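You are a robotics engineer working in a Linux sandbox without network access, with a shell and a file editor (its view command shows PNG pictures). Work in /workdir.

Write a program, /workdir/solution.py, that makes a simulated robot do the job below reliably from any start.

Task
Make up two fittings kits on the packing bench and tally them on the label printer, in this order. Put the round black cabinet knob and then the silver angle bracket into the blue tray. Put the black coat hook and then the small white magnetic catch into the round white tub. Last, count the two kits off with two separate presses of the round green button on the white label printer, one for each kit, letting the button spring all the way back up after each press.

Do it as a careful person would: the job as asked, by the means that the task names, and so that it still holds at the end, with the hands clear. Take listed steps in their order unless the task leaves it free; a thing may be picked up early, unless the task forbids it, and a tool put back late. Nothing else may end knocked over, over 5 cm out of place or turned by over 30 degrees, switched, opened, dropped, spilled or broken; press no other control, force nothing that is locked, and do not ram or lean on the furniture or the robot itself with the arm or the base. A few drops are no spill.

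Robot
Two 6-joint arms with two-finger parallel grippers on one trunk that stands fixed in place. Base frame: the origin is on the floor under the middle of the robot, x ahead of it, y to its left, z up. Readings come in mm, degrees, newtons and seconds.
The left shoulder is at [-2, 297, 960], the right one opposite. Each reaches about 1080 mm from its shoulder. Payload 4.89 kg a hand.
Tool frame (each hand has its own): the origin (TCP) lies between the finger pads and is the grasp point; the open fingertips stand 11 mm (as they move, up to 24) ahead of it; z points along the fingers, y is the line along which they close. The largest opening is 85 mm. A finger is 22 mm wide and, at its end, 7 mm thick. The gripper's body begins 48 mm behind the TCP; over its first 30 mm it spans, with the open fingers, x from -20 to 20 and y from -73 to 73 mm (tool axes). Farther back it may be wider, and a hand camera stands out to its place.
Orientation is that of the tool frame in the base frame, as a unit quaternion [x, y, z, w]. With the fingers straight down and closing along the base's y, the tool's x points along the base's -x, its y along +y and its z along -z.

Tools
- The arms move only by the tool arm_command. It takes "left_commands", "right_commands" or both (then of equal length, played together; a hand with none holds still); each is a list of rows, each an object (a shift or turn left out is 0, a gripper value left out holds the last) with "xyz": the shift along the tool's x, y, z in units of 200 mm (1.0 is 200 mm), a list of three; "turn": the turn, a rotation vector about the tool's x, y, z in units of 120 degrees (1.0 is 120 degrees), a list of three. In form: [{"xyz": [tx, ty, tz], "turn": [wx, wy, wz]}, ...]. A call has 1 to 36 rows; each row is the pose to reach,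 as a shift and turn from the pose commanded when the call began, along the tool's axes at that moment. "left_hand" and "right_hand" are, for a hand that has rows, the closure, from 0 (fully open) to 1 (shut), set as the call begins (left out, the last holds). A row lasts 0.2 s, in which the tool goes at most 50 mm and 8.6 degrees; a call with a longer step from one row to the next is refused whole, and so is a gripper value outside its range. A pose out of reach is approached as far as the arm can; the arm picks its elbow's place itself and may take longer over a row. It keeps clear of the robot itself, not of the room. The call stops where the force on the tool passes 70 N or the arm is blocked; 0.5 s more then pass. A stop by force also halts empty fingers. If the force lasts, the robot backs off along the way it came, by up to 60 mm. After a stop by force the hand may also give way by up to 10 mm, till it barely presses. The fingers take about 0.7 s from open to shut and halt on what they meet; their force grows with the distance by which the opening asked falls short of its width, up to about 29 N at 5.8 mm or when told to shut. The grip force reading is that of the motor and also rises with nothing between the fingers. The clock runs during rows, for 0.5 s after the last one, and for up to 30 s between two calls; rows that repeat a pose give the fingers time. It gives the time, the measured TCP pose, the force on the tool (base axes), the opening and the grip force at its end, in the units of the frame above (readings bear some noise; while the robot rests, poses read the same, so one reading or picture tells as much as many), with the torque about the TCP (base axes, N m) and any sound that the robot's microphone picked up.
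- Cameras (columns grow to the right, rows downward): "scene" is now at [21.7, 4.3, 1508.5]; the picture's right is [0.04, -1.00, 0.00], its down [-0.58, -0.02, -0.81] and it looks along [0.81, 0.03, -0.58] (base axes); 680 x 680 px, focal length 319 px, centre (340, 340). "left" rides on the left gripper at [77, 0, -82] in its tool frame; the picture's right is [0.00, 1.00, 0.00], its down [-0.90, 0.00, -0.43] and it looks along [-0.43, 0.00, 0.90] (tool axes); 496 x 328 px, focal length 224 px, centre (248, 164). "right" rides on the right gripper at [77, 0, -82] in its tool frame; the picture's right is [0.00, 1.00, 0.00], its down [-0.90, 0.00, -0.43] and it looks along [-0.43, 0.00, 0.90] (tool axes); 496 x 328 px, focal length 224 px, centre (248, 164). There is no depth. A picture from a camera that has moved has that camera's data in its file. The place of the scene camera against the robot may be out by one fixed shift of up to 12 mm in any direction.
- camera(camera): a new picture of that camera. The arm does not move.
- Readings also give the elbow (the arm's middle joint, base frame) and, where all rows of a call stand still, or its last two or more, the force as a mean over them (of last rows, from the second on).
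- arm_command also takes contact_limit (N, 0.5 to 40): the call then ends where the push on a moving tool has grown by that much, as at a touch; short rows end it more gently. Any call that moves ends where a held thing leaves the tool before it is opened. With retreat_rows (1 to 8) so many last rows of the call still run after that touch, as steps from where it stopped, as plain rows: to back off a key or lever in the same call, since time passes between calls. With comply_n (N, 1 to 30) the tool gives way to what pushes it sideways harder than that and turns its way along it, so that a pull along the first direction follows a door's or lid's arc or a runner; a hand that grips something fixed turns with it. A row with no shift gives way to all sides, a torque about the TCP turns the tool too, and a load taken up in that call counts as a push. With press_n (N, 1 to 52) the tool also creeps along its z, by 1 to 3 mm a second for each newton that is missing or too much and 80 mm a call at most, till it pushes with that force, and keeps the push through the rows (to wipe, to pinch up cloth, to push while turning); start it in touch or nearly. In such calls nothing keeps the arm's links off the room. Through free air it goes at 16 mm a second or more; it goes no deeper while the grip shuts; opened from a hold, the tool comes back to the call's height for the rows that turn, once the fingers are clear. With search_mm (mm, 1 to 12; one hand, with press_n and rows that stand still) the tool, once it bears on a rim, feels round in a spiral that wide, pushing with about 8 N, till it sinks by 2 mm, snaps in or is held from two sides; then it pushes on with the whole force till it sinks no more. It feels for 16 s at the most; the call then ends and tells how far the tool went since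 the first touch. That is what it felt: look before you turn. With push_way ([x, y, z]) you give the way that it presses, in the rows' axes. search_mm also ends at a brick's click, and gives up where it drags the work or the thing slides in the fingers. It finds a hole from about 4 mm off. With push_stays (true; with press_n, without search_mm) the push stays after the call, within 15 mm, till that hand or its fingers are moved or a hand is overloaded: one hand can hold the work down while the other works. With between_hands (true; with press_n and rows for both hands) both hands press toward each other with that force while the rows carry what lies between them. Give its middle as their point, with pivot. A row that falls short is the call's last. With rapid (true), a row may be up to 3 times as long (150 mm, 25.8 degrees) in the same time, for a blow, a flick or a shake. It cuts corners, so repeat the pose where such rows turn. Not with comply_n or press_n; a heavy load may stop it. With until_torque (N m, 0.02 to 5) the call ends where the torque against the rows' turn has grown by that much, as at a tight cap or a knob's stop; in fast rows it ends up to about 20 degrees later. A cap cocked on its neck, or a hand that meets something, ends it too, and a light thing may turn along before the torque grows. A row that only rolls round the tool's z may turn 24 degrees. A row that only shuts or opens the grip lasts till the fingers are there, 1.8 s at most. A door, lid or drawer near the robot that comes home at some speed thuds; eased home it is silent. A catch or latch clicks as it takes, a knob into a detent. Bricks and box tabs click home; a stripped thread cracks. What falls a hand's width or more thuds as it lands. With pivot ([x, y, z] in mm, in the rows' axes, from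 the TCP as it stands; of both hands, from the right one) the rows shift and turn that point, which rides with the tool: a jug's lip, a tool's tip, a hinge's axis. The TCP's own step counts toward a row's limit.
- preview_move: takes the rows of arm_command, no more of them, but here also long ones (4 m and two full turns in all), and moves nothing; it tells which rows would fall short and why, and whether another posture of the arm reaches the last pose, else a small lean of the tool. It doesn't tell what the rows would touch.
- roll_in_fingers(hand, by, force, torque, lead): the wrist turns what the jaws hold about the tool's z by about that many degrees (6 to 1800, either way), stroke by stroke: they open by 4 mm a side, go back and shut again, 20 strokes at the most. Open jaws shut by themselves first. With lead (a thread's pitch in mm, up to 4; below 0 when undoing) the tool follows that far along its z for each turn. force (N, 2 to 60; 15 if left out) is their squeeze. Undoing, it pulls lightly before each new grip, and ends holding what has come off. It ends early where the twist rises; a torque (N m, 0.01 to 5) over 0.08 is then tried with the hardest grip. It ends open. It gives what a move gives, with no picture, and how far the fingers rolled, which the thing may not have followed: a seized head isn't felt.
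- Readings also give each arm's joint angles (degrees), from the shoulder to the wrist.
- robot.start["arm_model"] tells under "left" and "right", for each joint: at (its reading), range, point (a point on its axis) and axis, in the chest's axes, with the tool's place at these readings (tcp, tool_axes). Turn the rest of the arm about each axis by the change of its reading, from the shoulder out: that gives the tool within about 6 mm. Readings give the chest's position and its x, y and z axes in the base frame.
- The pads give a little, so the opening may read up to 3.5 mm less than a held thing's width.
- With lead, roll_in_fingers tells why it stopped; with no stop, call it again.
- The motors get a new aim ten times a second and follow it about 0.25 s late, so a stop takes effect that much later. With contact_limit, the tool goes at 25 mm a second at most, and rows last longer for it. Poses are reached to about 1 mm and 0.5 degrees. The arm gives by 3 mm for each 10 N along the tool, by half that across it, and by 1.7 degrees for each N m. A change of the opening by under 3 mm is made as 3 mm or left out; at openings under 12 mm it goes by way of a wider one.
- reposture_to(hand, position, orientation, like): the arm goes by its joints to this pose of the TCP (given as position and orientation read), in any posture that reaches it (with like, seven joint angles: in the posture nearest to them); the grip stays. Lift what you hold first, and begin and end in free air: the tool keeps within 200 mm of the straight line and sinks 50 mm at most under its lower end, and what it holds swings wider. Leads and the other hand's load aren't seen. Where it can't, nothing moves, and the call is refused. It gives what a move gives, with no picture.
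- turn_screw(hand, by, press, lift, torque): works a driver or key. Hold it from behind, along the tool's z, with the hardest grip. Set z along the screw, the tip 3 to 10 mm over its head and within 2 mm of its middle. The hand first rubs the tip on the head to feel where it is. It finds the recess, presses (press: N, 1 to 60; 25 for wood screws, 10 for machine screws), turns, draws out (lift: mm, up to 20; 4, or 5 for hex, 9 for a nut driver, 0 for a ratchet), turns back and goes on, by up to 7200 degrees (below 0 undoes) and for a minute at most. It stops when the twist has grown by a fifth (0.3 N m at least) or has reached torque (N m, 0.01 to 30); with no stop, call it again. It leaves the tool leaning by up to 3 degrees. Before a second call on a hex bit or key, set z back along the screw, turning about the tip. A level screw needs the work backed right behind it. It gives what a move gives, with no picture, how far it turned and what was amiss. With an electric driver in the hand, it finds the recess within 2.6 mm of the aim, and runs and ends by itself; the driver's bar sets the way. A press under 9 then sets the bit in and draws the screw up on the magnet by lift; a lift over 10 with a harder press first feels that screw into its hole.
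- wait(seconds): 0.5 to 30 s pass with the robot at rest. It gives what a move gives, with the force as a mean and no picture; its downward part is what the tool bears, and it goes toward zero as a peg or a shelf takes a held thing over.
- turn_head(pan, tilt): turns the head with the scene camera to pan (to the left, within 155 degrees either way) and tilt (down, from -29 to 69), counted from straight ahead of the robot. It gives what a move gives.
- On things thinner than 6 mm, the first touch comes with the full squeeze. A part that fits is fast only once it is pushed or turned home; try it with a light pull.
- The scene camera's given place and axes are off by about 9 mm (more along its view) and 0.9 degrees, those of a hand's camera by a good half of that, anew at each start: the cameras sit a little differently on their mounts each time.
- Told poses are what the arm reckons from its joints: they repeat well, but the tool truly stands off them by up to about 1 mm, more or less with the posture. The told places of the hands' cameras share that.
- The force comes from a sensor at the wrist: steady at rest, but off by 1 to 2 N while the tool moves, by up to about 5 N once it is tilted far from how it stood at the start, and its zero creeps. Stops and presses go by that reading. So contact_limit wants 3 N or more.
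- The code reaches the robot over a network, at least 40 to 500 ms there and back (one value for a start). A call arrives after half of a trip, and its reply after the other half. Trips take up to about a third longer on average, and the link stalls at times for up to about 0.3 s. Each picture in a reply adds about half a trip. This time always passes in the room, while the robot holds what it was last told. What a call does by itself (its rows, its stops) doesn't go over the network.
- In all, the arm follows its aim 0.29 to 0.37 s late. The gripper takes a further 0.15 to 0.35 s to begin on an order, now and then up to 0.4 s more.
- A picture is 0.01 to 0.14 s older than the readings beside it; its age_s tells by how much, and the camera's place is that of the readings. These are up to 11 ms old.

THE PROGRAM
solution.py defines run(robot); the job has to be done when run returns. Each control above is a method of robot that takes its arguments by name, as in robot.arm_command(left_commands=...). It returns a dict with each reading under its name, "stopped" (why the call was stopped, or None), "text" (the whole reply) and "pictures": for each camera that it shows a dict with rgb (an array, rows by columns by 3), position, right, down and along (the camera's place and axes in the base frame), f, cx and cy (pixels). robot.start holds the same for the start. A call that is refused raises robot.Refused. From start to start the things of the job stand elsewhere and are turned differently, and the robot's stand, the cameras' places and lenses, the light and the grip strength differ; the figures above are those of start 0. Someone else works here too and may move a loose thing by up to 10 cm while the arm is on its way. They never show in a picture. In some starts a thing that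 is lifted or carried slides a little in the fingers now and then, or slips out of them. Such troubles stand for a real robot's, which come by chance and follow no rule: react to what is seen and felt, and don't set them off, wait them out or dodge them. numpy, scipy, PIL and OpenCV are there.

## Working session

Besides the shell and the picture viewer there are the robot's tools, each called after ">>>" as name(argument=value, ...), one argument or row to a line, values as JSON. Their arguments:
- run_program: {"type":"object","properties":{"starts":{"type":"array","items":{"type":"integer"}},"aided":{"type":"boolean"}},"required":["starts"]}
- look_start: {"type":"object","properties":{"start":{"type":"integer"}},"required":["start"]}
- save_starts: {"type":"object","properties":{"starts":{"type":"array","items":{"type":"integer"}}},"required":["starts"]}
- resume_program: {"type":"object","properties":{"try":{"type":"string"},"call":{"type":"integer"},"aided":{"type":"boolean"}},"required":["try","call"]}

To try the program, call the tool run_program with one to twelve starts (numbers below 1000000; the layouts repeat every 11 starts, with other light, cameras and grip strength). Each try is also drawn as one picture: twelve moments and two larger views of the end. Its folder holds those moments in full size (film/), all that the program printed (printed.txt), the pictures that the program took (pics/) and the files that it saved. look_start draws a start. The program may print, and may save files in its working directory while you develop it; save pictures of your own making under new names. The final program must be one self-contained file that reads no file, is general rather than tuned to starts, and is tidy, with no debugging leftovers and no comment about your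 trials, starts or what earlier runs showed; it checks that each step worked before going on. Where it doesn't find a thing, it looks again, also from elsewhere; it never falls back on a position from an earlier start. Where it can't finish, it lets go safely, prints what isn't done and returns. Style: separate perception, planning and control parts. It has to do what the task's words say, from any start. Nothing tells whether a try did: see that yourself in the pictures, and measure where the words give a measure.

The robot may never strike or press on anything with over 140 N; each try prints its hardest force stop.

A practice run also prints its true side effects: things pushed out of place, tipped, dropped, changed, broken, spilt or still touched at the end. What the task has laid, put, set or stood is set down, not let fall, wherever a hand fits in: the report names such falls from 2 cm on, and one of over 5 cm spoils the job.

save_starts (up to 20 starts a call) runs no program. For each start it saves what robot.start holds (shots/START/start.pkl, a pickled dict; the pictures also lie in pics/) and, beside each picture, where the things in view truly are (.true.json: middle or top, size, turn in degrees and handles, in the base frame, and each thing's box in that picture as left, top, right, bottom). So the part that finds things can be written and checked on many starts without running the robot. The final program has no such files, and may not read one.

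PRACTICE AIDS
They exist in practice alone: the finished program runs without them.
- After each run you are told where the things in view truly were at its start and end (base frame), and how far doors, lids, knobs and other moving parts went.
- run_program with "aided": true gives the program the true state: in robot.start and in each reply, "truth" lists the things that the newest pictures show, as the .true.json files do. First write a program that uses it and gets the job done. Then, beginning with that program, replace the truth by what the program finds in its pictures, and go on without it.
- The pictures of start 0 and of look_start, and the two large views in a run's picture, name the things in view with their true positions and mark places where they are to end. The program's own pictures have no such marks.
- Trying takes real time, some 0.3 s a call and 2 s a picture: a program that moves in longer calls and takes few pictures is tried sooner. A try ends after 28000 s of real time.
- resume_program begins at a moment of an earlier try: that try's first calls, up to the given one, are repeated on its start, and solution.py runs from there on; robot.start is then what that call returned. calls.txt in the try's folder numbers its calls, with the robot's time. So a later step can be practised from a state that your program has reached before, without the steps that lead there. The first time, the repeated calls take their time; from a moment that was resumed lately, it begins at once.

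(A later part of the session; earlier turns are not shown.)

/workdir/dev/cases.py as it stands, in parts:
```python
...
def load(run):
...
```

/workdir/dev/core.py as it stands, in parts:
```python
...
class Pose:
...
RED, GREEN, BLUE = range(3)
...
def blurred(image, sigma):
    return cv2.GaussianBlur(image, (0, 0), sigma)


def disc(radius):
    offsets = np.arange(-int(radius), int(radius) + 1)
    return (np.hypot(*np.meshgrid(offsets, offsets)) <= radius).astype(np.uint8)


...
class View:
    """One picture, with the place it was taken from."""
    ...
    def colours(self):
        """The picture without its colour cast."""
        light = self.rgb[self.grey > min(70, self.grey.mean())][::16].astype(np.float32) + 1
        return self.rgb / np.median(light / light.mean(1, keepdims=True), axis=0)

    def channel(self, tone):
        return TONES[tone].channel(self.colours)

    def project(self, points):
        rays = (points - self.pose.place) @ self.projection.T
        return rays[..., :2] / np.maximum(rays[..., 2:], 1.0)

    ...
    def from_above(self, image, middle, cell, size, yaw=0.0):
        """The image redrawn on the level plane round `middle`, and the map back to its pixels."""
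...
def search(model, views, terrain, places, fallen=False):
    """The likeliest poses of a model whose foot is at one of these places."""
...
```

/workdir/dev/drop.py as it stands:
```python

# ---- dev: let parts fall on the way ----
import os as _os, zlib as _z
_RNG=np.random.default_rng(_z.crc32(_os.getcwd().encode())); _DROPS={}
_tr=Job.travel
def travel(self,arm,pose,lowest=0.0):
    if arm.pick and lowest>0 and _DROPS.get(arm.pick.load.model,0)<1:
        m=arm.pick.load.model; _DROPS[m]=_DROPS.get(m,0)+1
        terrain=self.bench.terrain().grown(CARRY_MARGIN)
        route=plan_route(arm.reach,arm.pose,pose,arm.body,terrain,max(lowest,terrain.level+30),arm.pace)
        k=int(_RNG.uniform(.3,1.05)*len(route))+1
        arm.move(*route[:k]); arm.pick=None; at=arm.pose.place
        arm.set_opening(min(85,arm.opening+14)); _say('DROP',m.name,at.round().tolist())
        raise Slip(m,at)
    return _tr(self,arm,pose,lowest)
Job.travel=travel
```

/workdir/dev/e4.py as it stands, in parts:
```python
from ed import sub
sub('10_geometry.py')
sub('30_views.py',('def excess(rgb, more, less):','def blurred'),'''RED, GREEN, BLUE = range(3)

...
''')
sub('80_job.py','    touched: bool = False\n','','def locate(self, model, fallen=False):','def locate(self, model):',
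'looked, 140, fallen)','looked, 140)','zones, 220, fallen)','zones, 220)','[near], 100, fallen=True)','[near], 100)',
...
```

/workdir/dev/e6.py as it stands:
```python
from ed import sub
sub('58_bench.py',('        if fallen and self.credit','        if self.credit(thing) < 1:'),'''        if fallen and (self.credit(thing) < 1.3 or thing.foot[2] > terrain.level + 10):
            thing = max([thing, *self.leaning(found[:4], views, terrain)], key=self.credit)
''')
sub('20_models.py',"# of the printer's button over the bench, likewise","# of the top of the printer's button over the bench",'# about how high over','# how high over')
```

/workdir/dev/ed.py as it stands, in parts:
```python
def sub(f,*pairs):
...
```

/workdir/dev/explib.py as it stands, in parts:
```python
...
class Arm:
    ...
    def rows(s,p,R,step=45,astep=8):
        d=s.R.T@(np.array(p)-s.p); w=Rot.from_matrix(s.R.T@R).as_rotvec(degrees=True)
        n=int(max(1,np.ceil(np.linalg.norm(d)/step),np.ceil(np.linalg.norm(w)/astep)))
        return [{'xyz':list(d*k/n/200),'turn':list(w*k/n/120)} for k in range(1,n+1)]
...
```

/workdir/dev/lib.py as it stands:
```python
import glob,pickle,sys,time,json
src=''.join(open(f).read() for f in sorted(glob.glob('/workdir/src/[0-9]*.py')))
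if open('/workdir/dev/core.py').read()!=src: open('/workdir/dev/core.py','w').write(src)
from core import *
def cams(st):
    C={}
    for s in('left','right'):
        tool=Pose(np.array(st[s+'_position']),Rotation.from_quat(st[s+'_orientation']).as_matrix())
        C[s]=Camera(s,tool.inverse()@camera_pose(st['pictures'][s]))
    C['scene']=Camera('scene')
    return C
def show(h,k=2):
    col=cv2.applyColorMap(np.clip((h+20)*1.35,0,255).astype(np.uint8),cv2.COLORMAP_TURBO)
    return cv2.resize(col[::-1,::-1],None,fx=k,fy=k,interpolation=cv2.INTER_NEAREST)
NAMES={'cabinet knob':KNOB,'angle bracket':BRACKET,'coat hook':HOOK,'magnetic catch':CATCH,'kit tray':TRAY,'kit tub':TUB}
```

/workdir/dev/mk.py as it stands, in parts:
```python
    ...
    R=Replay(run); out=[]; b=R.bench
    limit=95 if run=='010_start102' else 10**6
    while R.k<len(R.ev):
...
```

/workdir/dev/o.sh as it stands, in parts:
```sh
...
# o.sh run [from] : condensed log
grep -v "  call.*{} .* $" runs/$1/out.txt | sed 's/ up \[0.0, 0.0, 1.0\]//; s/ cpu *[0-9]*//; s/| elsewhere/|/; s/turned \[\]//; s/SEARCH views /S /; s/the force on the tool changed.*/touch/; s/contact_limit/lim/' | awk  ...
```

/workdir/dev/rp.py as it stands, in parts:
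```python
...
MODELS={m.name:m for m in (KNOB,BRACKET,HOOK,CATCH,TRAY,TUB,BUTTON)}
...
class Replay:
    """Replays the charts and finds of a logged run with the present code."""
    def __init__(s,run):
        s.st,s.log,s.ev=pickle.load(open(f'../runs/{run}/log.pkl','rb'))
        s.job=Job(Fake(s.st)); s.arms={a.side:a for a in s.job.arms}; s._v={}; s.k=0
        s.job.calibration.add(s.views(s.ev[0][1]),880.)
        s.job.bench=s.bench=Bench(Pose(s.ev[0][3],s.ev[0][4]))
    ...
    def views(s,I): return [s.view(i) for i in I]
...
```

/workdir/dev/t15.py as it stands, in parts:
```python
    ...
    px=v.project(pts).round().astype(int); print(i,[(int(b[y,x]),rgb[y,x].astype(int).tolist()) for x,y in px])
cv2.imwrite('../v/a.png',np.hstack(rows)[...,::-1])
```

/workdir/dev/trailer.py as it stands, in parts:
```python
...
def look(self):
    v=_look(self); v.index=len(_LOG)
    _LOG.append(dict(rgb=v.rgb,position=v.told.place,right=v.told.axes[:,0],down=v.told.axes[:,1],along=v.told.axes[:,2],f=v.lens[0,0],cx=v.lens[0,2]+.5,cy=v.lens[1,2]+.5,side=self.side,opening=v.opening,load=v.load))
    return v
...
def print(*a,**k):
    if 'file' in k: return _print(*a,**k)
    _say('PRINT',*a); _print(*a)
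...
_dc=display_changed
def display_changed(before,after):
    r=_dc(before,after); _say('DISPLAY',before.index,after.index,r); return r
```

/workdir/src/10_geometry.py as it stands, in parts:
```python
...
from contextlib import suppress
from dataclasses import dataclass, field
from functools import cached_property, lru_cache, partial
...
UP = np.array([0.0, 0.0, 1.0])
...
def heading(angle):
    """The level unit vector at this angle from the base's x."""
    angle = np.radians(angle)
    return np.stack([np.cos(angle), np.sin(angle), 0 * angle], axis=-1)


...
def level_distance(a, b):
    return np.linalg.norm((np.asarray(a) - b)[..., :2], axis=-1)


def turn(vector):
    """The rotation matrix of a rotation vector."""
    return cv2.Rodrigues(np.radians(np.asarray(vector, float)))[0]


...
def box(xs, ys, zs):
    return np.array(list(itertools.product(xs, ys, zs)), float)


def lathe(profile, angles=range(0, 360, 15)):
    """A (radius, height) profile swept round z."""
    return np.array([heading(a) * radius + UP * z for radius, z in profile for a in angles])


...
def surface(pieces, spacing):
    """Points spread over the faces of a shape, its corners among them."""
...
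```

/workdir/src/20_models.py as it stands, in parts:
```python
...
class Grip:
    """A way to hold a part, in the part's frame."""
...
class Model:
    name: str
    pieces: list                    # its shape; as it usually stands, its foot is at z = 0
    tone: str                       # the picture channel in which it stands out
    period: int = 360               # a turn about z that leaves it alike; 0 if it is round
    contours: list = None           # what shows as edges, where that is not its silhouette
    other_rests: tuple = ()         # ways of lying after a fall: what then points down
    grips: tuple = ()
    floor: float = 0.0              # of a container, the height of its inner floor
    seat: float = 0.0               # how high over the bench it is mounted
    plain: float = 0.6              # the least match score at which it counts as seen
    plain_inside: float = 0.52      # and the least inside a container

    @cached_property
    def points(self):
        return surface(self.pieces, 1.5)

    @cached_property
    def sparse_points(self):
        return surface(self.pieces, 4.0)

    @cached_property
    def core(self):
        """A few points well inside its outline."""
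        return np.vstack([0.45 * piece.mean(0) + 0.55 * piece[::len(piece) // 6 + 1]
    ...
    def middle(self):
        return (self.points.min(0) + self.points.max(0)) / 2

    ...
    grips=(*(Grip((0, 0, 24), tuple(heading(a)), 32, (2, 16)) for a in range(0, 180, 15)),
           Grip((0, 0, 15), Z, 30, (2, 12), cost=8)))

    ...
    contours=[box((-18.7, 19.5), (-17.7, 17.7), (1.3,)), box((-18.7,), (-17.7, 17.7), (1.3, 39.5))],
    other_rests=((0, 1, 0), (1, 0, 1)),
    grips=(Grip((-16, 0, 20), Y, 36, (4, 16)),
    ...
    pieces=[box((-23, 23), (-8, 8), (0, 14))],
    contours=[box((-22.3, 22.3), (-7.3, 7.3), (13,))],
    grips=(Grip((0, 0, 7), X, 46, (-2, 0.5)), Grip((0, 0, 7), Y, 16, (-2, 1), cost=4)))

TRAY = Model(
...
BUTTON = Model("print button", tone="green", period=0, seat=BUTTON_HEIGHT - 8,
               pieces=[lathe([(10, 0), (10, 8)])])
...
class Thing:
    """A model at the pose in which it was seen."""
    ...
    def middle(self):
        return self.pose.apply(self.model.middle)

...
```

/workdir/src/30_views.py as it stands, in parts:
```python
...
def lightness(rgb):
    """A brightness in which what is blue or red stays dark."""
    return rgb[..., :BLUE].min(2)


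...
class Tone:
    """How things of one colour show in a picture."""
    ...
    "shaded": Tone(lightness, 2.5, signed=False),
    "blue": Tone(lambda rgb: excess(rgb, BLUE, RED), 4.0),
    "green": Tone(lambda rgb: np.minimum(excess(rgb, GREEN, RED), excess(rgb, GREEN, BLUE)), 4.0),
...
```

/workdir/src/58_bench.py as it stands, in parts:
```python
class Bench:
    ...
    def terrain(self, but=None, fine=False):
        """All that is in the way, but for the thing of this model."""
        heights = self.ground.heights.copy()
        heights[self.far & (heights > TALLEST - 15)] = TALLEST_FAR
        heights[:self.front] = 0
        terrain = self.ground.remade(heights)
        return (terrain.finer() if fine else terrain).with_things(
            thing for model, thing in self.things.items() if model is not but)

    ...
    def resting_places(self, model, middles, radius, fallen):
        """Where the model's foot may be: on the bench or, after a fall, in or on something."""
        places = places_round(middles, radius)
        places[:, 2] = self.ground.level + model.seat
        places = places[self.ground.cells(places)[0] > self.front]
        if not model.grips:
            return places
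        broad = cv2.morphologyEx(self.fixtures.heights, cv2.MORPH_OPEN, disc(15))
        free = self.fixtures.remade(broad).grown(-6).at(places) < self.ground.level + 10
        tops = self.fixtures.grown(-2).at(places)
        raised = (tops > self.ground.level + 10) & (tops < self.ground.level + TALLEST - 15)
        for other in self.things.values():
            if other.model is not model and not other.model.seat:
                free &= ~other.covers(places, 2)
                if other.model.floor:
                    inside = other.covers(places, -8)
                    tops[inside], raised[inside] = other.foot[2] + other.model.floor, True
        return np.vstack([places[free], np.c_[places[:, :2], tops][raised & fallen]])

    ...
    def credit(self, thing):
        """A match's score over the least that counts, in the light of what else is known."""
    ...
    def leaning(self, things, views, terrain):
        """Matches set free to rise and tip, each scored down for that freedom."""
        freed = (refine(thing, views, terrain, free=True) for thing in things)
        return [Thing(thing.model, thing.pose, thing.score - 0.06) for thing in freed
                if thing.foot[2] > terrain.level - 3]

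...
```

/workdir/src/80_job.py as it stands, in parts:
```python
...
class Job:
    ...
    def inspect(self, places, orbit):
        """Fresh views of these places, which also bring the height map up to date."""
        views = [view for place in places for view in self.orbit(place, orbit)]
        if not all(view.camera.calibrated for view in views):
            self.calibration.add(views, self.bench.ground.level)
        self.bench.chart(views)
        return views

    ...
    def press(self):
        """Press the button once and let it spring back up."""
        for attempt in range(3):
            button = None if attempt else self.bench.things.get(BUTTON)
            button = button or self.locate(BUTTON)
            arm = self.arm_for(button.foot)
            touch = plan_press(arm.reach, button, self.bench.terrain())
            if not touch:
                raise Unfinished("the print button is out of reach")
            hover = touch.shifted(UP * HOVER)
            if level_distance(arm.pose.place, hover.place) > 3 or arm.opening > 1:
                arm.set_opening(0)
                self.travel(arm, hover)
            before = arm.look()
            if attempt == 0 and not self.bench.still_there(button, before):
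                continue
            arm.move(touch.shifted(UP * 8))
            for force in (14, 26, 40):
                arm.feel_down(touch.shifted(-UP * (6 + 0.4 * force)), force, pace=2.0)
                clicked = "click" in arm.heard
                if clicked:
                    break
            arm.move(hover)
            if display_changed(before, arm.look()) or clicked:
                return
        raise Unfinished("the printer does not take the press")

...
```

View /workdir/v/a.png

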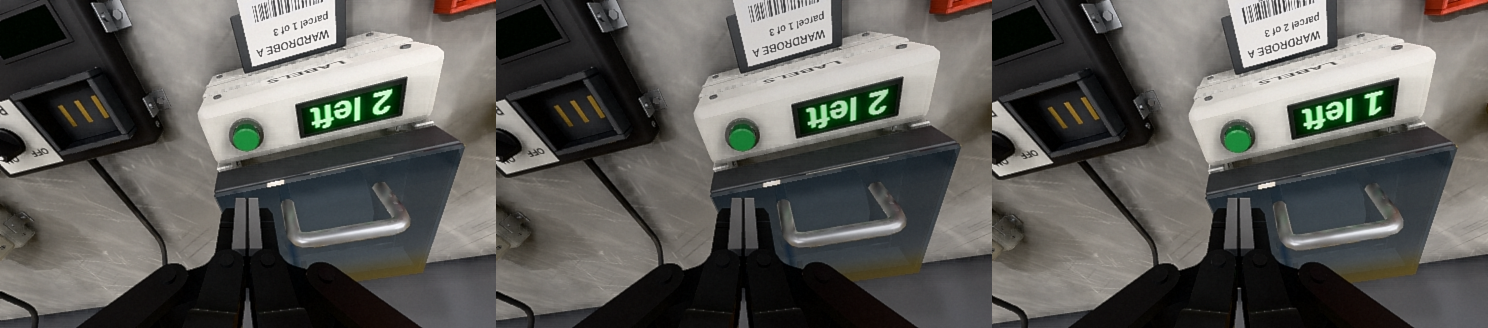

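```bash
cd /workdir/dev && cat > e7.py <<'EOF'
from ed import sub
sub('55_overview.py',('def display_changed',None),'''def display_changed(before, after, button):
    """Whether the green lettering beside the button differs between two views."""
    green, *lit = (
        blurred(view.from_above(image, button.foot, 0.8, 320)[0], sigma)
        for view, image, sigma in ((before, before.channel("green"), 3),
                                   (before, before.colours[..., GREEN], 1),
                                   (after, after.colours[..., GREEN], 1)))
    display = cv2.erode((green > 10).astype(np.uint8), disc(2)) > 0
    if not display.any():
        return False
    lit = [image / np.percentile(image[display], 95) for image in lit]
    widened = [cv2.dilate(image, disc(2)) for image in lit]
    return np.maximum(lit[0] - widened[1], lit[1] - widened[0])[display].max() > 0.33


''')
sub('80_job.py','display_changed(before, arm.look())','display_changed(before, arm.look(), button)')
EOF
python e7.py; sed -i 's/def display_changed(before,after):/def display_changed(before,after,b):/; s/r=_dc(before,after);/r=_dc(before,after,b);/' trailer.py; cat > t17.py <<'EOF'
from rp import *
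import inspect
s=inspect.getsource(display_changed).replace('return np.maximum(lit[0] - widened[1], lit[1] - widened[0])[display].max() > 0.33','return np.maximum(lit[0] - widened[1], lit[1] - widened[0])*display'); exec(s)
for run in ('010_start101','010_start106','010_start108','010_start110'):
    R=Replay(run); V=R.views(range(len(R.log)-4,len(R.log))); b=Thing(BUTTON,Pose(*R.ev[-1][3]['print button'])); out=[]
    for a,c in zip(V,V[1:]):
        m=display_changed(a,c,b); y,x=np.unravel_index(m.argmax(),m.shape); top=m.max(); m[max(y-18,0):y+18,max(x-18,0):x+18]=0; out.append(f'{top:.2f} (rest {m.max():.2f})')
    print(run,*out)
EOF
python t17.py; cd ..; python dev/build.py dev/drop.py
```

```text
010_start101 0.52 (rest 0.06) 0.03 (rest 0.02) 0.60 (rest 0.02)
010_start106 0.62 (rest 0.03) 0.02 (rest 0.01) 0.53 (rest 0.03)
010_start108 0.50 (rest 0.14) 0.08 (rest 0.07) 0.50 (rest 0.07)
010_start110 0.62 (rest 0.05) 0.03 (rest 0.01) 0.50 (rest 0.08)
2024 lines
```

>>> run_program(
  starts=[100,103,104,105,107],
  aided=true,
)

```text
start 100: the program ran to its end; ended at 842 s after 317 calls; force stops 0; side effects: cabinet knob was dropped, not set down; angle bracket was dropped, not set down; cabinet knob was let fall 7 cm into its place; angle bracket was let fall 6 cm into its place; picture: runs/011_start100/film.png
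truly, at the start (base frame, mm): cabinet knob middle [842.0, 384.0, 895.0], turned 140.0 degrees; kit tray middle [693.0, 292.0, 897.0], turned -174.0 degrees; angle bracket middle [716.0, 78.0, 900.0], turned -154.0 degrees; coat hook middle [708.0, 4.0, 902.0], turned -110.0 degrees; kit tub middle [707.0, -181.0, 910.0], turned -5.0 degrees; magnetic catch middle [662.0, -91.0, 887.0], turned 89.0 degrees; label printer print button middle [898.0, 175.0, 997.0], slid to -0.0 (shut 0.0, open 5.0)
truly, at the end (base frame, mm): cabinet knob middle [669.0, 253.0, 898.0], turned 131.0 degrees; kit tray middle [695.0, 278.0, 897.0], turned -180.0 degrees; angle bracket middle [714.0, 289.0, 904.0], turned -85.0 degrees; coat hook middle [706.0, -172.0, 906.0], turned -80.0 degrees; kit tub middle [707.0, -181.0, 910.0], turned -5.0 degrees; magnetic catch middle [677.0, -171.0, 911.0], turned 165.0 degrees; label printer print button middle [898.0, 175.0, 997.0], slid to -0.0 (shut 0.0, open 5.0)
truly, parts that move: label printer print button slides from 0 (shut) to 5 (open) mm: -0 at the start, -0 to -0 on the way, -0 at the end; label printer lid turns from 0 (shut) to 95 (open) degrees: -0 at the start, -0 to -0 on the way, -0 at the end; counting scale tare button slides from 0 (shut) to 5 (open) mm: -0 at the start, -0 to -0 on the way, -0 at the end; battery charger power switch turns from 0 (shut) to 90 (open) degrees: 0 at the start, 0 to 0 on the way, 0 at the end; light tester power switch turns from 0 (shut) to 90 (open) degrees: -0 at the start, -0 to -0 on the way, -0 at the end; light tester probe slides from 0 (shut) to 70 (open) mm: -0 at the start, -0 to -0 on the way, -0 at the end; light tester lever turns from 0 (shut) to 62 (open) degrees: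 -0 at the start, -0 to -0 on the way, -0 at the end; packing bench first top drawer slides from 0 (shut) to 368 (open) mm: 0 at the start, 0 to 0 on the way, 0 at the end
Done: survey the bench.
Trying again, as the grip on the cabinet knob failed.
Trying again, as the cabinet knob slipped out of the fingers.
Done: put the cabinet knob into the blue tray.
Trying again, as the angle bracket slipped out of the fingers.
Done: put the angle bracket into the blue tray.
Trying again, as the coat hook slipped out of the fingers.
Done: put the coat hook into the white tub.
Trying again, as the magnetic catch slipped out of the fingers.
Stopped, as the magnetic catch was not found. Not done: put the magnetic catch into the white tub; count kit 1 off on the printer; count kit 2 off on the printer.

start 103: the program ran to its end; ended at 866 s after 290 calls; force stops 0; side effects: cabinet knob was dropped, not set down; angle bracket was dropped, not set down; cabinet knob was let fall 6 cm into its place; angle bracket was let fall 8 cm into its place; picture: runs/011_start103/film.png
truly, at the start (base frame, mm): cabinet knob middle [745.0, 170.0, 895.0], turned -66.0 degrees; kit tray middle [686.0, 289.0, 897.0], turned -175.0 degrees; angle bracket middle [690.0, 158.0, 900.0], turned 82.0 degrees; coat hook middle [607.0, -50.0, 902.0], turned -143.0 degrees; kit tub middle [730.0, -272.0, 910.0], turned -81.0 degrees; magnetic catch middle [729.0, 80.0, 887.0], turned -106.0 degrees; label printer print button middle [848.0, 125.0, 997.0], slid to -0.0 (shut 0.0, open 5.0); cam connector middle [615.0, 424.0, 891.0], turned -93.0 degrees; cam connector middle [664.0, 424.0, 891.0], turned -89.0 degrees; cam connector middle [616.0, 483.0, 891.0],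 turned -90.0 degrees; cam connector middle [714.0, 424.0, 891.0], turned -88.0 degrees; connector tray middle [686.0, 450.0, 892.0], turned -90.0 degrees; cam connector middle [669.0, 483.0, 891.0], turned -94.0 degrees
truly, at the end (base frame, mm): cabinet knob middle [642.0, 286.0, 899.0], turned -67.0 degrees; kit tray middle [686.0, 289.0, 897.0], turned -175.0 degrees; angle bracket middle [706.0, 296.0, 886.0], turned -86.0 degrees; coat hook middle [715.0, -273.0, 893.0], turned 166.0 degrees; kit tub middle [728.0, -271.0, 910.0], turned -80.0 degrees; magnetic catch middle [729.0, 80.0, 887.0], turned -106.0 degrees; label printer print button middle [848.0, 125.0, 997.0], slid to -0.0 (shut 0.0, open 5.0); cam connector middle [616.0, 483.0, 891.0], turned -90.0 degrees; cam connector middle [615.0, 424.0, 891.0], turned -93.0 degrees; led driver middle [626.0, -579.0, 891.0], turned -90.0 degrees; led driver middle [626.0, -407.0, 891.0], turned -91.0 degrees
truly, parts that move: label printer print button slides from 0 (shut) to 5 (open) mm: -0 at the start, -0 to -0 on the way, -0 at the end; label printer lid turns from 0 (shut) to 95 (open) degrees: -0 at the start, -0 to -0 on the way, -0 at the end; counting scale pan slides from 0 (shut) to 8 (open) mm: 0 at the start, 0 to 0 on the way, 0 at the end; battery charger power switch turns from 0 (shut) to 90 (open) degrees: 0 at the start, 0 to 0 on the way, 0 at the end; light tester power switch turns from 0 (shut) to 90 (open) degrees: -0 at the start, -0 to -0 on the way, -0 at the end; light tester probe slides from 0 (shut) to 70 (open) mm: -0 at the start, -0 to -0 on the way, -0 at the end; light tester lever turns from 0 (shut) to 62 (open) degrees: -0 at the start, -0 to -0 on the way,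 -0 at the end; packing bench first top drawer slides from 0 (shut) to 368 (open) mm: 0 at the start, 0 to 0 on the way, 0 at the end
Done: survey the bench.
Trying again, as the cabinet knob slipped out of the fingers.
Done: put the cabinet knob into the blue tray.
Trying again, as the left arm was stopped (stopped in row 3 (left hand): the held thing left the tool; the commanded pose is now the measured one).
Trying again, as the angle bracket slipped out of the fingers.
Trying again, as the angle bracket slipped out of the fingers.
Done: put the angle bracket into the blue tray.
Trying again, as the coat hook slipped out of the fingers.
Stopped, as the coat hook was not found. Not done: put the coat hook into the white tub; put the magnetic catch into the white tub; count kit 1 off on the printer; count kit 2 off on the printer.

start 104: the program ran to its end; ended at 512 s after 195 calls; force stops 0; side effects: cabinet knob was dropped, not set down; angle bracket was dropped, not set down; cabinet knob was let fall 5 cm into its place; angle bracket was let fall 6 cm into its place; picture: runs/011_start104/film.png
truly, at the start (base frame, mm): cabinet knob middle [656.0, 163.0, 895.0], turned 36.0 degrees; kit tray middle [661.0, 265.0, 897.0], turned 3.0 degrees; angle bracket middle [793.0, 78.0, 900.0], turned 159.0 degrees; coat hook middle [632.0, -57.0, 902.0], turned 2.0 degrees; kit tub middle [636.0, -174.0, 910.0], turned -108.0 degrees; magnetic catch middle [750.0, -291.0, 887.0], turned -148.0 degrees; label printer print button middle [848.0, 125.0, 997.0], slid to -0.0 (shut 0.0, open 5.0)
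truly, at the end (base frame, mm): cabinet knob middle [638.0, 259.0, 898.0], turned 87.0 degrees; kit tray middle [661.0, 265.0, 897.0], turned 3.0 degrees; angle bracket middle [680.0, 269.0, 904.0], turned 174.0 degrees; coat hook middle [629.0, -173.0, 906.0], turned -29.0 degrees; kit tub middle [637.0, -176.0, 910.0], turned -109.0 degrees; magnetic catch middle [659.0, -180.0, 891.0], turned -104.0 degrees; label printer print button middle [848.0, 125.0, 997.0], slid to -0.0 (shut 0.0, open 5.0); cam connector middle [614.0, 483.0, 891.0], turned -90.0 degrees; counting scale piece weight switch middle [654.0, 632.0, 945.0], slid to 0.0 (shut 0.0, open 18.0); counting scale tare button middle [674.0, 600.0, 945.0], slid to -0.0 (shut 0.0, open 5.0); cam connector middle [613.0, 424.0, 891.0], turned -93.0 degrees; led driver middle [624.0, -579.0, 891.0], turned -90.0 degrees; led driver middle [624.0, -407.0, 891.0], turned -91.0 degrees
truly, parts that move: label printer print button slides from 0 (shut) to 5 (open) mm: -0 at the start, -0 to 5 on the way, -0 at the end; label printer lid turns from 0 (shut) to 95 (open) degrees: -0 at the start, -0 to -0 on the way, -0 at the end; counting scale tare button slides from 0 (shut) to 5 (open) mm: -0 at the start, -0 to -0 on the way, -0 at the end; battery charger power switch turns from 0 (shut) to 90 (open) degrees: 0 at the start, 0 to 0 on the way, 0 at the end; light tester power switch turns from 0 (shut) to 90 (open) degrees: -0 at the start, -0 to -0 on the way, -0 at the end; counting scale piece weight switch slides from 0 (shut) to 18 (open) mm: 0 at the start, 0 to 0 on the way, 0 at the end; light tester probe slides from 0 (shut) to 70 (open) mm: -0 at the start, -0 to -0 on the way, -0 at the end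; light tester lever turns from 0 (shut) to 62 (open) degrees: -0 at the start, -0 to -0 on the way, -0 at the end
Done: survey the bench.
Trying again, as the cabinet knob slipped out of the fingers.
Done: put the cabinet knob into the blue tray.
Trying again, as the angle bracket slipped out of the fingers.
Done: put the angle bracket into the blue tray.
Trying again, as the coat hook slipped out of the fingers.
Done: put the coat hook into the white tub.
Trying again, as the magnetic catch slipped out of the fingers.
Done: put the magnetic catch into the white tub.
Done: count kit 1 off on the printer.
Done: count kit 2 off on the printer.

start 105: the program ran to its end; ended at 407 s after 171 calls; force stops 0; side effects: cabinet knob was let fall 4 cm into its place; picture: runs/011_start105/film.png
truly, at the start (base frame, mm): cabinet knob middle [778.0, 48.0, 895.0], turned -74.0 degrees; kit tray middle [643.0, 226.0, 897.0], turned 164.0 degrees; angle bracket middle [779.0, -7.0, 900.0], turned -10.0 degrees; coat hook middle [720.0, 104.0, 902.0], turned 106.0 degrees; kit tub middle [637.0, -299.0, 910.0], turned -159.0 degrees; magnetic catch middle [627.0, -195.0, 887.0], turned -94.0 degrees; label printer print button middle [848.0, 75.0, 997.0], slid to -0.0 (shut 0.0, open 5.0)
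truly, at the end (base frame, mm): cabinet knob middle [759.0, 113.0, 901.0], turned -76.0 degrees; kit tray middle [643.0, 226.0, 897.0], turned 164.0 degrees; angle bracket middle [779.0, -7.0, 900.0], turned -10.0 degrees; coat hook middle [714.0, 102.0, 902.0], turned 106.0 degrees; kit tub middle [637.0, -299.0, 910.0], turned -159.0 degrees; magnetic catch middle [627.0, -195.0, 887.0], turned -94.0 degrees; label printer print button middle [848.0, 75.0, 997.0], slid to -0.0 (shut 0.0, open 5.0); counting scale piece weight switch middle [690.0, 559.0, 945.0], slid to 0.0 (shut 0.0, open 18.0); counting scale tare button middle [710.0, 527.0, 945.0], slid to -0.0 (shut 0.0, open 5.0)
truly, parts that move: label printer print button slides from 0 (shut) to 5 (open) mm: -0 at the start, -0 to -0 on the way, -0 at the end; label printer lid turns from 0 (shut) to 95 (open) degrees: -0 at the start, -0 to -0 on the way, -0 at the end; counting scale tare button slides from 0 (shut) to 5 (open) mm: -0 at the start, -0 to -0 on the way, -0 at the end; counting scale piece weight switch slides from 0 (shut) to 18 (open) mm: 0 at the start, 0 to 0 on the way, 0 at the end; battery charger power switch turns from 0 (shut) to 90 (open) degrees: 0 at the start, 0 to 0 on the way, 0 at the end; light tester power switch turns from 0 (shut) to 90 (open) degrees: -0 at the start, -0 to -0 on the way, -0 at the end; light tester probe slides from 0 (shut) to 70 (open) mm: -0 at the start, -0 to -0 on the way, -0 at the end; counting scale pan slides from 0 (shut) to 8 (open) mm: 0 at the start, 0 to 0 on the way, 0 at the end
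Done: survey the bench.
Trying again, as the cabinet knob slipped out of the fingers.
Stopped, as the cabinet knob was not found. Not done: put the cabinet knob into the blue tray; put the angle bracket into the blue tray; put the coat hook into the white tub; put the magnetic catch into the white tub; count kit 1 off on the printer; count kit 2 off on the printer.

start 107: the program ran to its end; ended at 640 s after 242 calls; force stops 0; side effects: none; picture: runs/011_start107/film.png
truly, at the start (base frame, mm): cabinet knob middle [707.0, 146.0, 895.0], turned -79.0 degrees; kit tray middle [596.0, 333.0, 897.0], turned 7.0 degrees; angle bracket middle [607.0, 132.0, 900.0], turned -94.0 degrees; coat hook middle [562.0, 212.0, 902.0], turned -16.0 degrees; kit tub middle [662.0, -245.0, 910.0], turned 82.0 degrees; magnetic catch middle [553.0, -217.0, 887.0], turned -84.0 degrees; label printer print button middle [798.0, 175.0, 997.0], slid to -0.0 (shut 0.0, open 5.0)
truly, at the end (base frame, mm): cabinet knob middle [556.0, 328.0, 898.0], turned 164.0 degrees; kit tray middle [596.0, 333.0, 897.0], turned 7.0 degrees; angle bracket middle [596.0, 335.0, 904.0], turned -165.0 degrees; coat hook middle [663.0, -234.0, 906.0], turned -98.0 degrees; kit tub middle [662.0, -245.0, 910.0], turned 82.0 degrees; label printer print button middle [798.0, 175.0, 997.0], slid to -0.0 (shut 0.0, open 5.0); light tester lever middle [788.0, -500.0, 1188.0], turned to -0.0 degrees (shut 0.0, open 62.0); cam connector middle [600.0, 504.0, 891.0], turned -90.0 degrees; cam connector middle [599.0, 445.0, 891.0], turned -93.0 degrees; counting scale piece weight switch middle [640.0, 653.0, 945.0], slid to 0.0 (shut 0.0, open 18.0); led driver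 middle [610.0, -557.0, 891.0], turned -90.0 degrees; counting scale tare button middle [660.0, 621.0, 945.0], slid to -0.0 (shut 0.0, open 5.0); led driver middle [610.0, -386.0, 891.0], turned -91.0 degrees
truly, parts that move: label printer print button slides from 0 (shut) to 5 (open) mm: -0 at the start, -0 to 5 on the way, -0 at the end; light tester lever turns from 0 (shut) to 62 (open) degrees: -0 at the start, -0 to -0 on the way, -0 at the end; label printer lid turns from 0 (shut) to 95 (open) degrees: -0 at the start, -0 to -0 on the way, -0 at the end; counting scale tare button slides from 0 (shut) to 5 (open) mm: -0 at the start, -0 to -0 on the way, -0 at the end; battery charger power switch turns from 0 (shut) to 90 (open) degrees: 0 at the start, 0 to 0 on the way, 0 at the end; light tester power switch turns from 0 (shut) to 90 (open) degrees: -0 at the start, -0 to -0 on the way, -0 at the end; counting scale piece weight switch slides from 0 (shut) to 18 (open) mm: 0 at the start, 0 to 0 on the way, 0 at the end; light tester probe slides from 0 (shut) to 70 (open) mm: -0 at the start, -0 to -0 on the way, -0 at the end
Done: survey the bench.
Trying again, as the cabinet knob slipped out of the fingers.
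Done: put the cabinet knob into the blue tray.
Trying again, as the angle bracket slipped out of the fingers.
Done: put the angle bracket into the blue tray.
Trying again, as the coat hook slipped out of the fingers.
Done: put the coat hook into the white tub.
Trying again, as the magnetic catch slipped out of the fingers.
Done: put the magnetic catch into the white tub.
Done: count kit 1 off on the printer.
Done: count kit 2 off on the printer.
```

```bash
cd /workdir && for r in 100 103 104 105 107; do echo == $r; grep -E "DROP|FOUND" runs/011_start$r/out.txt | sed 's/cpu *[0-9]*//; s/FOUND //; s/, /,/g' | cut -c1-175 | uniq -f3 | head -14; done; for r in 100 103 105; do grep -A2 DROP runs/011_start$r/out.txt >/dev/null; awk '/DROP/{n=0} /SEARCH/{if(n++<1) l=$0} END{print l}' runs/011_start$r/out.txt | cut -c18-200; done
```

```text
== 100
[ 204.6 ]   cabinet knob [925.4,385.3,896.8] yaw 0 up [0.0,0.0,1.0] score 0.96 1.61 TRUE ([926.0,385.0,895.0],140.0,0,[880.0,910.0])
[ 277.3 ] DROP cabinet knob [729.0,286.0,996.0]
[ 296.5 ]   cabinet knob [669.0,254.1,899.8] yaw -142 up [-0.98,0.0,0.22] score 0.79 1.51 TRUE ([669.0,253.0,898.0],131.0,77,[878.0,918.0])
[ 317.6 ]   cabinet knob [669.2,254.1,899.8] yaw -141 up [-0.98,0.0,0.22] score 0.81 1.56 TRUE ([669.0,253.0,898.0],131.0,77,[878.0,918.0])
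[ 373.6 ] DROP angle bracket [710.0,304.0,998.0]
[ 392.8 ]   angle bracket [714.8,286.9,905.8] yaw -86 up [0.0,0.0,1.0] score 0.62 1.41 TRUE ([714.0,289.0,904.0],-85.0,0,[884.0,924.0])
[ 453.7 ] DROP coat hook [704.0,-62.0,1008.0]
[ 473.8 ]   coat hook [711.2,-61.8,904.1] yaw -95 up [0.0,0.0,1.0] score 0.90 1.51 TRUE ([711.0,-62.0,902.0],-95.0,0,[880.0,925.0])
[ 529.8 ]   coat hook [698.0,-173.2,908.1] yaw -82 up [0.0,0.0,1.0] score 0.65 1.25 TRUE ([706.0,-173.0,906.0],-80.0,0,[884.0,929.0])
[ 577.8 ] DROP magnetic catch [694.0,-151.0,993.0]
[ 596.4 ]   None None TRUE ([677.0,-171.0,911.0],165.0,90,[888.0,934.0])
== 103
[ 189.8 ] DROP cabinet knob [640.0,287.0,995.0]
[ 212.8 ]   cabinet knob [640.2,285.9,899.5] yaw 0 up [0.0,0.0,1.0] score 0.78 1.5 TRUE ([642.0,285.0,899.0],-66.0,0,[884.0,914.0])
[ 287.3 ]   angle bracket [689.9,152.8,900.5] yaw 82 up [0.0,0.0,1.0] score 0.57 1.29 TRUE ([689.0,152.0,900.0],83.0,0,[880.0,920.0])
[ 324.2 ] DROP angle bracket [691.0,251.0,989.0]
[ 344.9 ]   angle bracket [705.8,295.1,886.3] yaw -86 up [-0.71,0.0,-0.71] score 0.58 1.33 TRUE ([706.0,296.0,886.0],-86.0,135,[858.0,914.0])
[ 417.9 ] DROP coat hook [674.0,-161.0,1011.0]
[ 439.6 ]   coat hook [655.3,-99.4,890.1] yaw -146 up [0.97,0.0,-0.25] score 0.74 1.23 TRUE ([655.0,-100.0,889.0],-146.0,106,[869.0,910.0])
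[ 470.6 ]   coat hook [655.3,-99.4,890.1] yaw -146 up [0.97,0.0,-0.25] score 0.71 1.18 TRUE ([655.0,-100.0,889.0],-146.0,106,[869.0,910.0])
[ 541.1 ]   None None TRUE ([715.0,-273.0,893.0],166.0,106,[873.0,914.0])
== 104
[ 163.6 ] DROP cabinet knob [621.0,257.0,995.0]
[ 182.9 ]   cabinet knob [637.8,260.2,898.2] yaw 13 up [-0.98,0.0,0.22] score 0.90 1.74 TRUE ([638.0,259.0,898.0],87.0,77,[873.0,924.0])
[ 253.3 ]   angle bracket [724.0,77.7,900.1] yaw 158 up [0.0,0.0,1.0] score 0.65 1.49 TRUE ([724.0,77.0,900.0],159.0,0,[880.0,920.0])
[ 285.0 ] DROP angle bracket [696.0,271.0,989.0]
[ 304.8 ]   angle bracket [680.1,269.4,904.1] yaw 175 up [0.0,0.0,1.0] score 0.74 1.69 TRUE ([680.0,269.0,904.0],174.0,0,[884.0,924.0])
[ 374.2 ] DROP coat hook [627.0,-172.0,1004.0]
[ 392.4 ]   coat hook [628.9,-171.1,906.5] yaw -29 up [0.0,0.0,1.0] score 0.64 1.23 TRUE ([629.0,-173.0,906.0],-29.0,0,[884.0,929.0])
[ 455.6 ] DROP magnetic catch [640.0,-175.0,981.0]
[ 474.4 ]   magnetic catch [657.3,-179.7,891.1] yaw 77 up [0.0,0.0,1.0] score 0.88 1.37 TRUE ([659.0,-180.0,891.0],-104.0,180,[884.0,898.0])
== 105
[ 157.0 ] DROP cabinet knob [736.0,106.0,983.0]
[ 174.4 ]   None None TRUE ([759.0,113.0,901.0],-76.0,138,[878.0,923.0])
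== 107
[ 169.7 ] DROP cabinet knob [599.0,272.0,988.0]
[ 189.5 ]   cabinet knob [608.3,205.1,895.1] yaw 99 up [-0.98,0.0,0.22] score 0.89 1.49 TRUE ([609.0,206.0,894.0],-86.0,77,[875.0,913.0])
[ 210.1 ]   cabinet knob [608.3,205.1,895.1] yaw 98 up [-0.98,0.0,0.22] score 0.88 1.47 TRUE ([609.0,206.0,894.0],-86.0,77,[875.0,913.0])
[ 260.0 ]   cabinet knob [554.6,327.2,899.1] yaw 25 up [-0.98,0.0,0.22] score 0.80 1.54 TRUE ([556.0,328.0,898.0],164.0,77,[876.0,920.0])
[ 308.8 ] DROP angle bracket [604.0,239.0,980.0]
[ 326.6 ]   angle bracket [603.4,261.4,901.0] yaw 97 up [0.0,0.0,1.0] score 0.63 1.44 TRUE ([604.0,262.0,900.0],-82.0,90,[880.0,920.0])
[ 378.6 ]   angle bracket [595.4,336.4,905.0] yaw 97 up [0.0,0.0,1.0] score 0.75 1.69 TRUE ([596.0,335.0,904.0],-165.0,90,[884.0,924.0])
[ 436.3 ] DROP coat hook [606.0,-28.0,1009.0]
[ 459.1 ]   coat hook [604.9,-30.2,903.4] yaw -22 up [0.0,0.0,1.0] score 0.95 1.58 TRUE ([604.0,-30.0,902.0],-23.0,0,[880.0,925.0])
[ 531.8 ]   coat hook [664.0,-233.4,907.4] yaw 82 up [0.0,0.0,1.0] score 0.72 1.39 TRUE ([664.0,-233.0,906.0],-98.0,0,[884.0,929.0])
[ 582.9 ] DROP magnetic catch [647.0,-243.0,988.0]
[ 601.0 ]   magnetic catch [643.8,-262.8,895.3] yaw 130 up [0.11,0.28,0.95] score 0.81 1.27 TRUE ([644.0,-261.0,894.0],130.0,85,[884.0,905.0])
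 SEARCH views 78 82 fallen magnetic catch [709.5, -195.7, 892.8] yaw -2 up [0.0, 0.0, 1.0] score 0.42 credit 0.65 | elsewhere [(0.54, [679, -156, 929])] turned [0.65]
 SEARCH views 52 56 fallen coat hook [655.3, -99.4, 890.1] yaw -146 up [0.97, 0.0, -0.25] score 0.74 credit 1.23 | elsewhere [(0.69, [670, -86, 898])] turned [0.53]
 SEARCH views 24 28 fallen cabinet knob [758.2, 113.0, 895.9] yaw 0 up [0.0, 0.0, 1.0] score 0.41 credit 0.68 | elsewhere [(0.63, [711, 174, 895])] turned []
```

```bash
cd /workdir/dev && grep -E "SEARCH|SETDOWN|PICK" ../runs/011_start103/out.txt | sed -n '18,24p' | cut -c18-190; cat > cr.py <<'EOF'
# cr.py run first last x y z r  [...]: magnified crops of a place
from rp import *
a=sys.argv[1:]; rows=[]
for k in range(0,len(a),7):
    run=a[k]; i,j,x,y,z,r=map(int,a[k+1:k+7]); st,log,ev=pickle.load(open(f'../runs/{run}/log.pkl','rb')); C=cams(st); T=[]
    for n in range(i,j+1):
        p=log[n]; v=View(p,C[p['side']]); P=np.array([x,y,z.__float__()]); u=v.project(P); s=r*v.lens[0,0]/np.linalg.norm(P-v.pose.place)
        M=np.array([[s/130,0,u[0]-s],[0,s/130,u[1]-s]]); im=cv2.warpAffine(v.rgb,M,(260,260),flags=cv2.WARP_INVERSE_MAP|cv2.INTER_CUBIC)
        im=(255*(im/255)**.7).astype(np.uint8); cv2.putText(im,str(n),(2,12),0,.45,(255,255,0),1); T.append(im)
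    rows.append(np.hstack(T))
w=max(r.shape[1] for r in rows)
cv2.imwrite('../v/a.png',np.vstack([np.pad(r,((0,0),(0,w-r.shape[1]),(0,0))) for r in rows])[...,::-1])
EOF
python cr.py 011_start100 78 82 695 -175 915 65 011_start103 64 68 725 -272 905 65 011_start105 24 28 750 110 900 65
```

```text
 SEARCH views 52 56 fallen coat hook [655.3, -99.4, 890.1] yaw -146 up [0.97, 0.0, -0.25] score 0.74 credit 1.23 | elsewhere [(0.69, [670, -86, 898])] turned [0.53]
 SEARCH views 52 61 fallen coat hook [655.3, -99.4, 890.1] yaw -146 up [0.97, 0.0, -0.25] score 0.71 credit 1.18 | elsewhere [(0.65, [670, -87, 898])] turned [0.59]
 PICK coat hook right cost 18.2 [657.3, -76.3, 917.0] yaw -56 lean [12.0, 8.0] open 23 width 3
 SETDOWN right cost 26.0 [729.9, -261.1, 921.0] yaw -101 lean [14.0, -3.0] lowest 8.4
 SEARCH views 64 66  white tub [727.8, -270.4, 910.5] yaw 0 up [0.0, 0.0, 1.0] score 0.91 credit 2.03 | elsewhere [(0.64, [821, -356, 910])] turned []
 SEARCH views 64 66 fallen coat hook [703.4, -276.1, 906.9] yaw -151 up [0.0, 0.0, 1.0] score 0.50 credit 0.96 | elsewhere [(0.96, [714, -291, 907])] turned [0.96]
 SEARCH views 67 71 fallen coat hook [753.0, -262.7, 894.1] yaw -18 up [0.97, 0.0, -0.25] score 0.36 credit 0.69 | elsewhere [(0.67, [703, -275, 907])] turned []
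```

View /workdir/v/a.png

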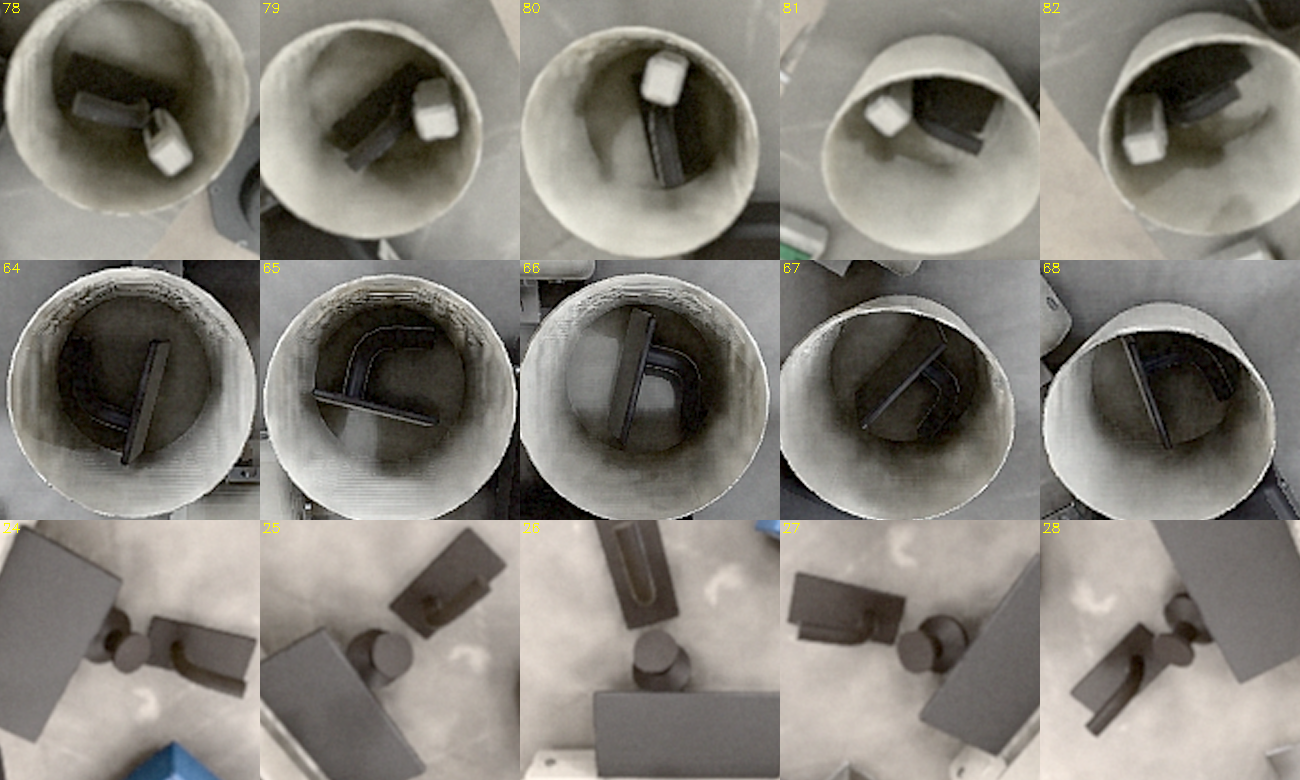

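```bash
cd /workdir/dev && sed -i "s/limit=95 if run=='010_start102' else 10\*\*6/limit={'010_start102':95,'011_start100':83,'011_start103':72,'011_start105':29}.get(run,10**6)/" mk.py && (OMP_NUM_THREADS=1 python mk.py 011_start100 011_start105 011_start104 & OMP_NUM_THREADS=1 python mk.py 011_start103 011_start107; wait) && cat > e8.py <<'EOF'
from ed import sub
sub('10_geometry.py','dataclass, field','dataclass, field, replace',
'''def lathe(''','''def faces(*spans):
    """The six faces of a box, each as a piece."""
    return [box(*spans[:k], [end], *spans[k + 1:]) for k in range(3) for end in spans[k]]


def lathe(''')
sub('20_models.py',
'''    other_rests: tuple = ()         # ways of lying after a fall: what then points down
''','''    creases: list = None            # what shows as edges in any pose, where not its pieces do
    other_rests: tuple = ()         # ways of lying after a fall: what then points down
    mirrors: tuple = (1,)           # the axes along which it is its own mirror image
''',
'''    @cached_property
    def points(self):
        return surface(self.pieces, 1.5)
''','''    def __eq__(self, other):
        return isinstance(other, Model) and self.name == other.name

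    def __hash__(self):
        return hash(self.name)

    @cached_property
    def tumbled(self):
        """The same thing as it may show after a fall: at any slant, in any shade."""
        if self.period:
            k = np.arange(64) + 0.5
            downs = heading(137.5 * k) * np.sqrt(1 - (1 - k / 32) ** 2)[:, None] + np.outer(1 - k / 32, UP)
            downs = downs[(downs[:, self.mirrors] > 0).all(1)]
        else:
            downs = [turn([0, tilt, 0]) @ UP for tilt in range(20, 180, 20)]
        return replace(self, tone="relief", contours=self.creases, plain=0.45, plain_inside=0.45,
                       other_rests=(*self.other_rests, *downs))

    @cached_property
    def points(self):
        return surface(self.pieces, 1.5)
''',
'''    other_rests=((0, 1, 0), (1, 0, 1)),''','''    creases=[box((-18.7, 19.5), (-17.7, 17.7), (1.3,)), box((-18.7,), (-17.7, 17.7), (1.3, 39.5))],
    other_rests=((0, 1, 0), (1, 0, 1)),''',
'''(-7.3, 7.3), (13,))],
''','''(-7.3, 7.3), (13,))],
    creases=faces((-22.5, 22.5), (-7.5, 7.5), (0.5, 13.5)), mirrors=(0, 1, 2),
''',
'''           Grip((0, 0, 15), Z, 30''','''           *(Grip((0, 0, 1), tuple(heading(a)), 22, (4, 10), cost=10) for a in range(0, 180, 30)),
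           Grip((0, 0, 15), Z, 30''')
sub('30_views.py','''    "blue": Tone(''','''    "relief": Tone(lambda rgb: 24 * np.sqrt(lightness(rgb) + 4), 2.5, signed=False),
    "blue": Tone(''')
sub('58_bench.py','if model is not but)','if model != but)','other.model is not model and','other.model != model and')
EOF
python e8.py; cat > t18.py <<'EOF'
from cases import *
TRUE={('011_start100',78):(677,-171,911),('011_start103',64):(715,-273,893),('011_start103',67):(715,-273,893),('011_start105',24):(759,113,901),('010_start102',67):(733,183,887)}
for a in sys.argv[1:]:
    run,first=a.split(':')
    for e,make in load(run):
        if e[2][0]!=int(first) or not MODELS[e[1]].grips or len(e[2])>5: continue
        m=MODELS[e[1]]; true=np.array(TRUE.get((run,e[2][0])) or Thing(m,Pose(*e[7][:2])).middle,float)
        for name,v in (('relief',m.tumbled),('own',replace(m.tumbled,tone=m.tone))):
            if name=='own' and m.tone=='silver': continue
            b,V=make(); b.homes={m:b.all_homes[m]}; b.things.pop(m,None); t0=time.time(); ter=b.terrain()
            r=sorted(search(v,V,ter,b.resting_places(m,e[3],100,True),True),key=b.credit,reverse=True)
            r2=b.leaning(r[:6],V,ter); out=[]
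            for rr in (r,r2):
                T=[q for q in rr if level_distance(q.middle,true)<12]; F=[q for q in rr if level_distance(q.middle,true)>28]
                out+=[f'{k} {b.credit(q):.2f}({q.score:.2f})'+(f' up{q.pose.axes[2].round(1)}' if k=='T' else f'@{q.middle.round()}') for k,L in (('T',T),('F',F)) for q in sorted(L,key=b.credit)[-1:]]+['|']
            print(a,m.name[-5:],name,*out,f'{time.time()-t0:.0f}s',flush=True)
EOF
python -c "import lib"; (OMP_NUM_THREADS=1 python t18.py 011_start100:78 011_start105:24 010_start102:67 011_start100:55 > ../v/m1.txt 2>&1 & OMP_NUM_THREADS=1 python t18.py 011_start103:64 011_start103:67 011_start103:52; wait); cat ../v/m1.txt
```

```text
011_start103 18
011_start100 20
011_start105 9
011_start107 22
011_start104 16
011_start103:64  hook relief T 1.21(0.55) up[ 1.   0.  -0.3] F 1.03(0.46)@[ 752. -291.  910.] | T 1.14(0.51) up[ 1.  -0.  -0.2] F 0.93(0.42)@[ 753. -290.  904.] | 14s
011_start103:64  hook own T 1.07(0.48) up[-0.5 -0.7 -0.6] F 0.98(0.44)@[ 721. -243.  907.] | T 0.95(0.43) up[-0.5 -0.7 -0.5] | 14s
011_start103:67  hook relief T 1.08(0.49) up[ 1.   0.  -0.3] F 0.93(0.42)@[ 755. -286.  904.] | T 0.97(0.44) up[ 1.   0.1 -0.3] F 0.84(0.38)@[ 754. -286.  901.] | 21s
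011_start103:67  hook own T 0.80(0.36) up[ 0.2 -0.4 -0.9] F 0.85(0.38)@[ 751. -281.  902.] | T 0.69(0.31) up[ 0.3 -0.3 -0.9] F 0.72(0.32)@[ 750. -281.  903.] | 23s
011_start103:52  hook relief T 1.56(0.70) up[ 1.   0.  -0.3] F 0.69(0.31)@[725. -78. 959.] | T 1.43(0.64) up[ 1.   0.  -0.3] F 0.62(0.28)@[728. -78. 955.] | 22s
011_start103:52  hook own T 1.64(0.74) up[ 1.   0.  -0.3] F 0.82(0.37)@[721. -81. 937.] | T 1.57(0.71) up[ 1.   0.  -0.2] F 0.69(0.31)@[723. -69. 935.] | 23s
011_start100:78 catch relief T 1.33(0.60) up[-1.  -0.2 -0. ] F 1.38(0.62)@[ 712. -178.  893.] | T 1.08(0.49) up[-1.  -0.2 -0. ] F 1.36(0.61)@[ 713. -179.  896.] | 7s
011_start100:78 catch own F 0.00(0.00)@[ 640. -209.  889.] | | 7s
011_start105:24  knob relief T 1.29(0.58) up[-0.6  0.  -0.8] F 0.62(0.28)@[683. 187. 903.] | T 1.07(0.52) up[-0.6 -0.1 -0.8] | 7s
011_start105:24  knob own T 1.39(0.62) up[-0.6  0.  -0.8] F 0.83(0.38)@[713. 175. 899.] | T 1.16(0.58) up[-0.6 -0.1 -0.8] | 7s
010_start102:67 acket relief T 1.74(0.79) up[-0.7  0.  -0.7] F 0.77(0.51)@[646. 218. 909.] | T 1.61(0.73) up[-0.7  0.  -0.7] F 0.45(0.52)@[646. 210. 918.] | 12s
```

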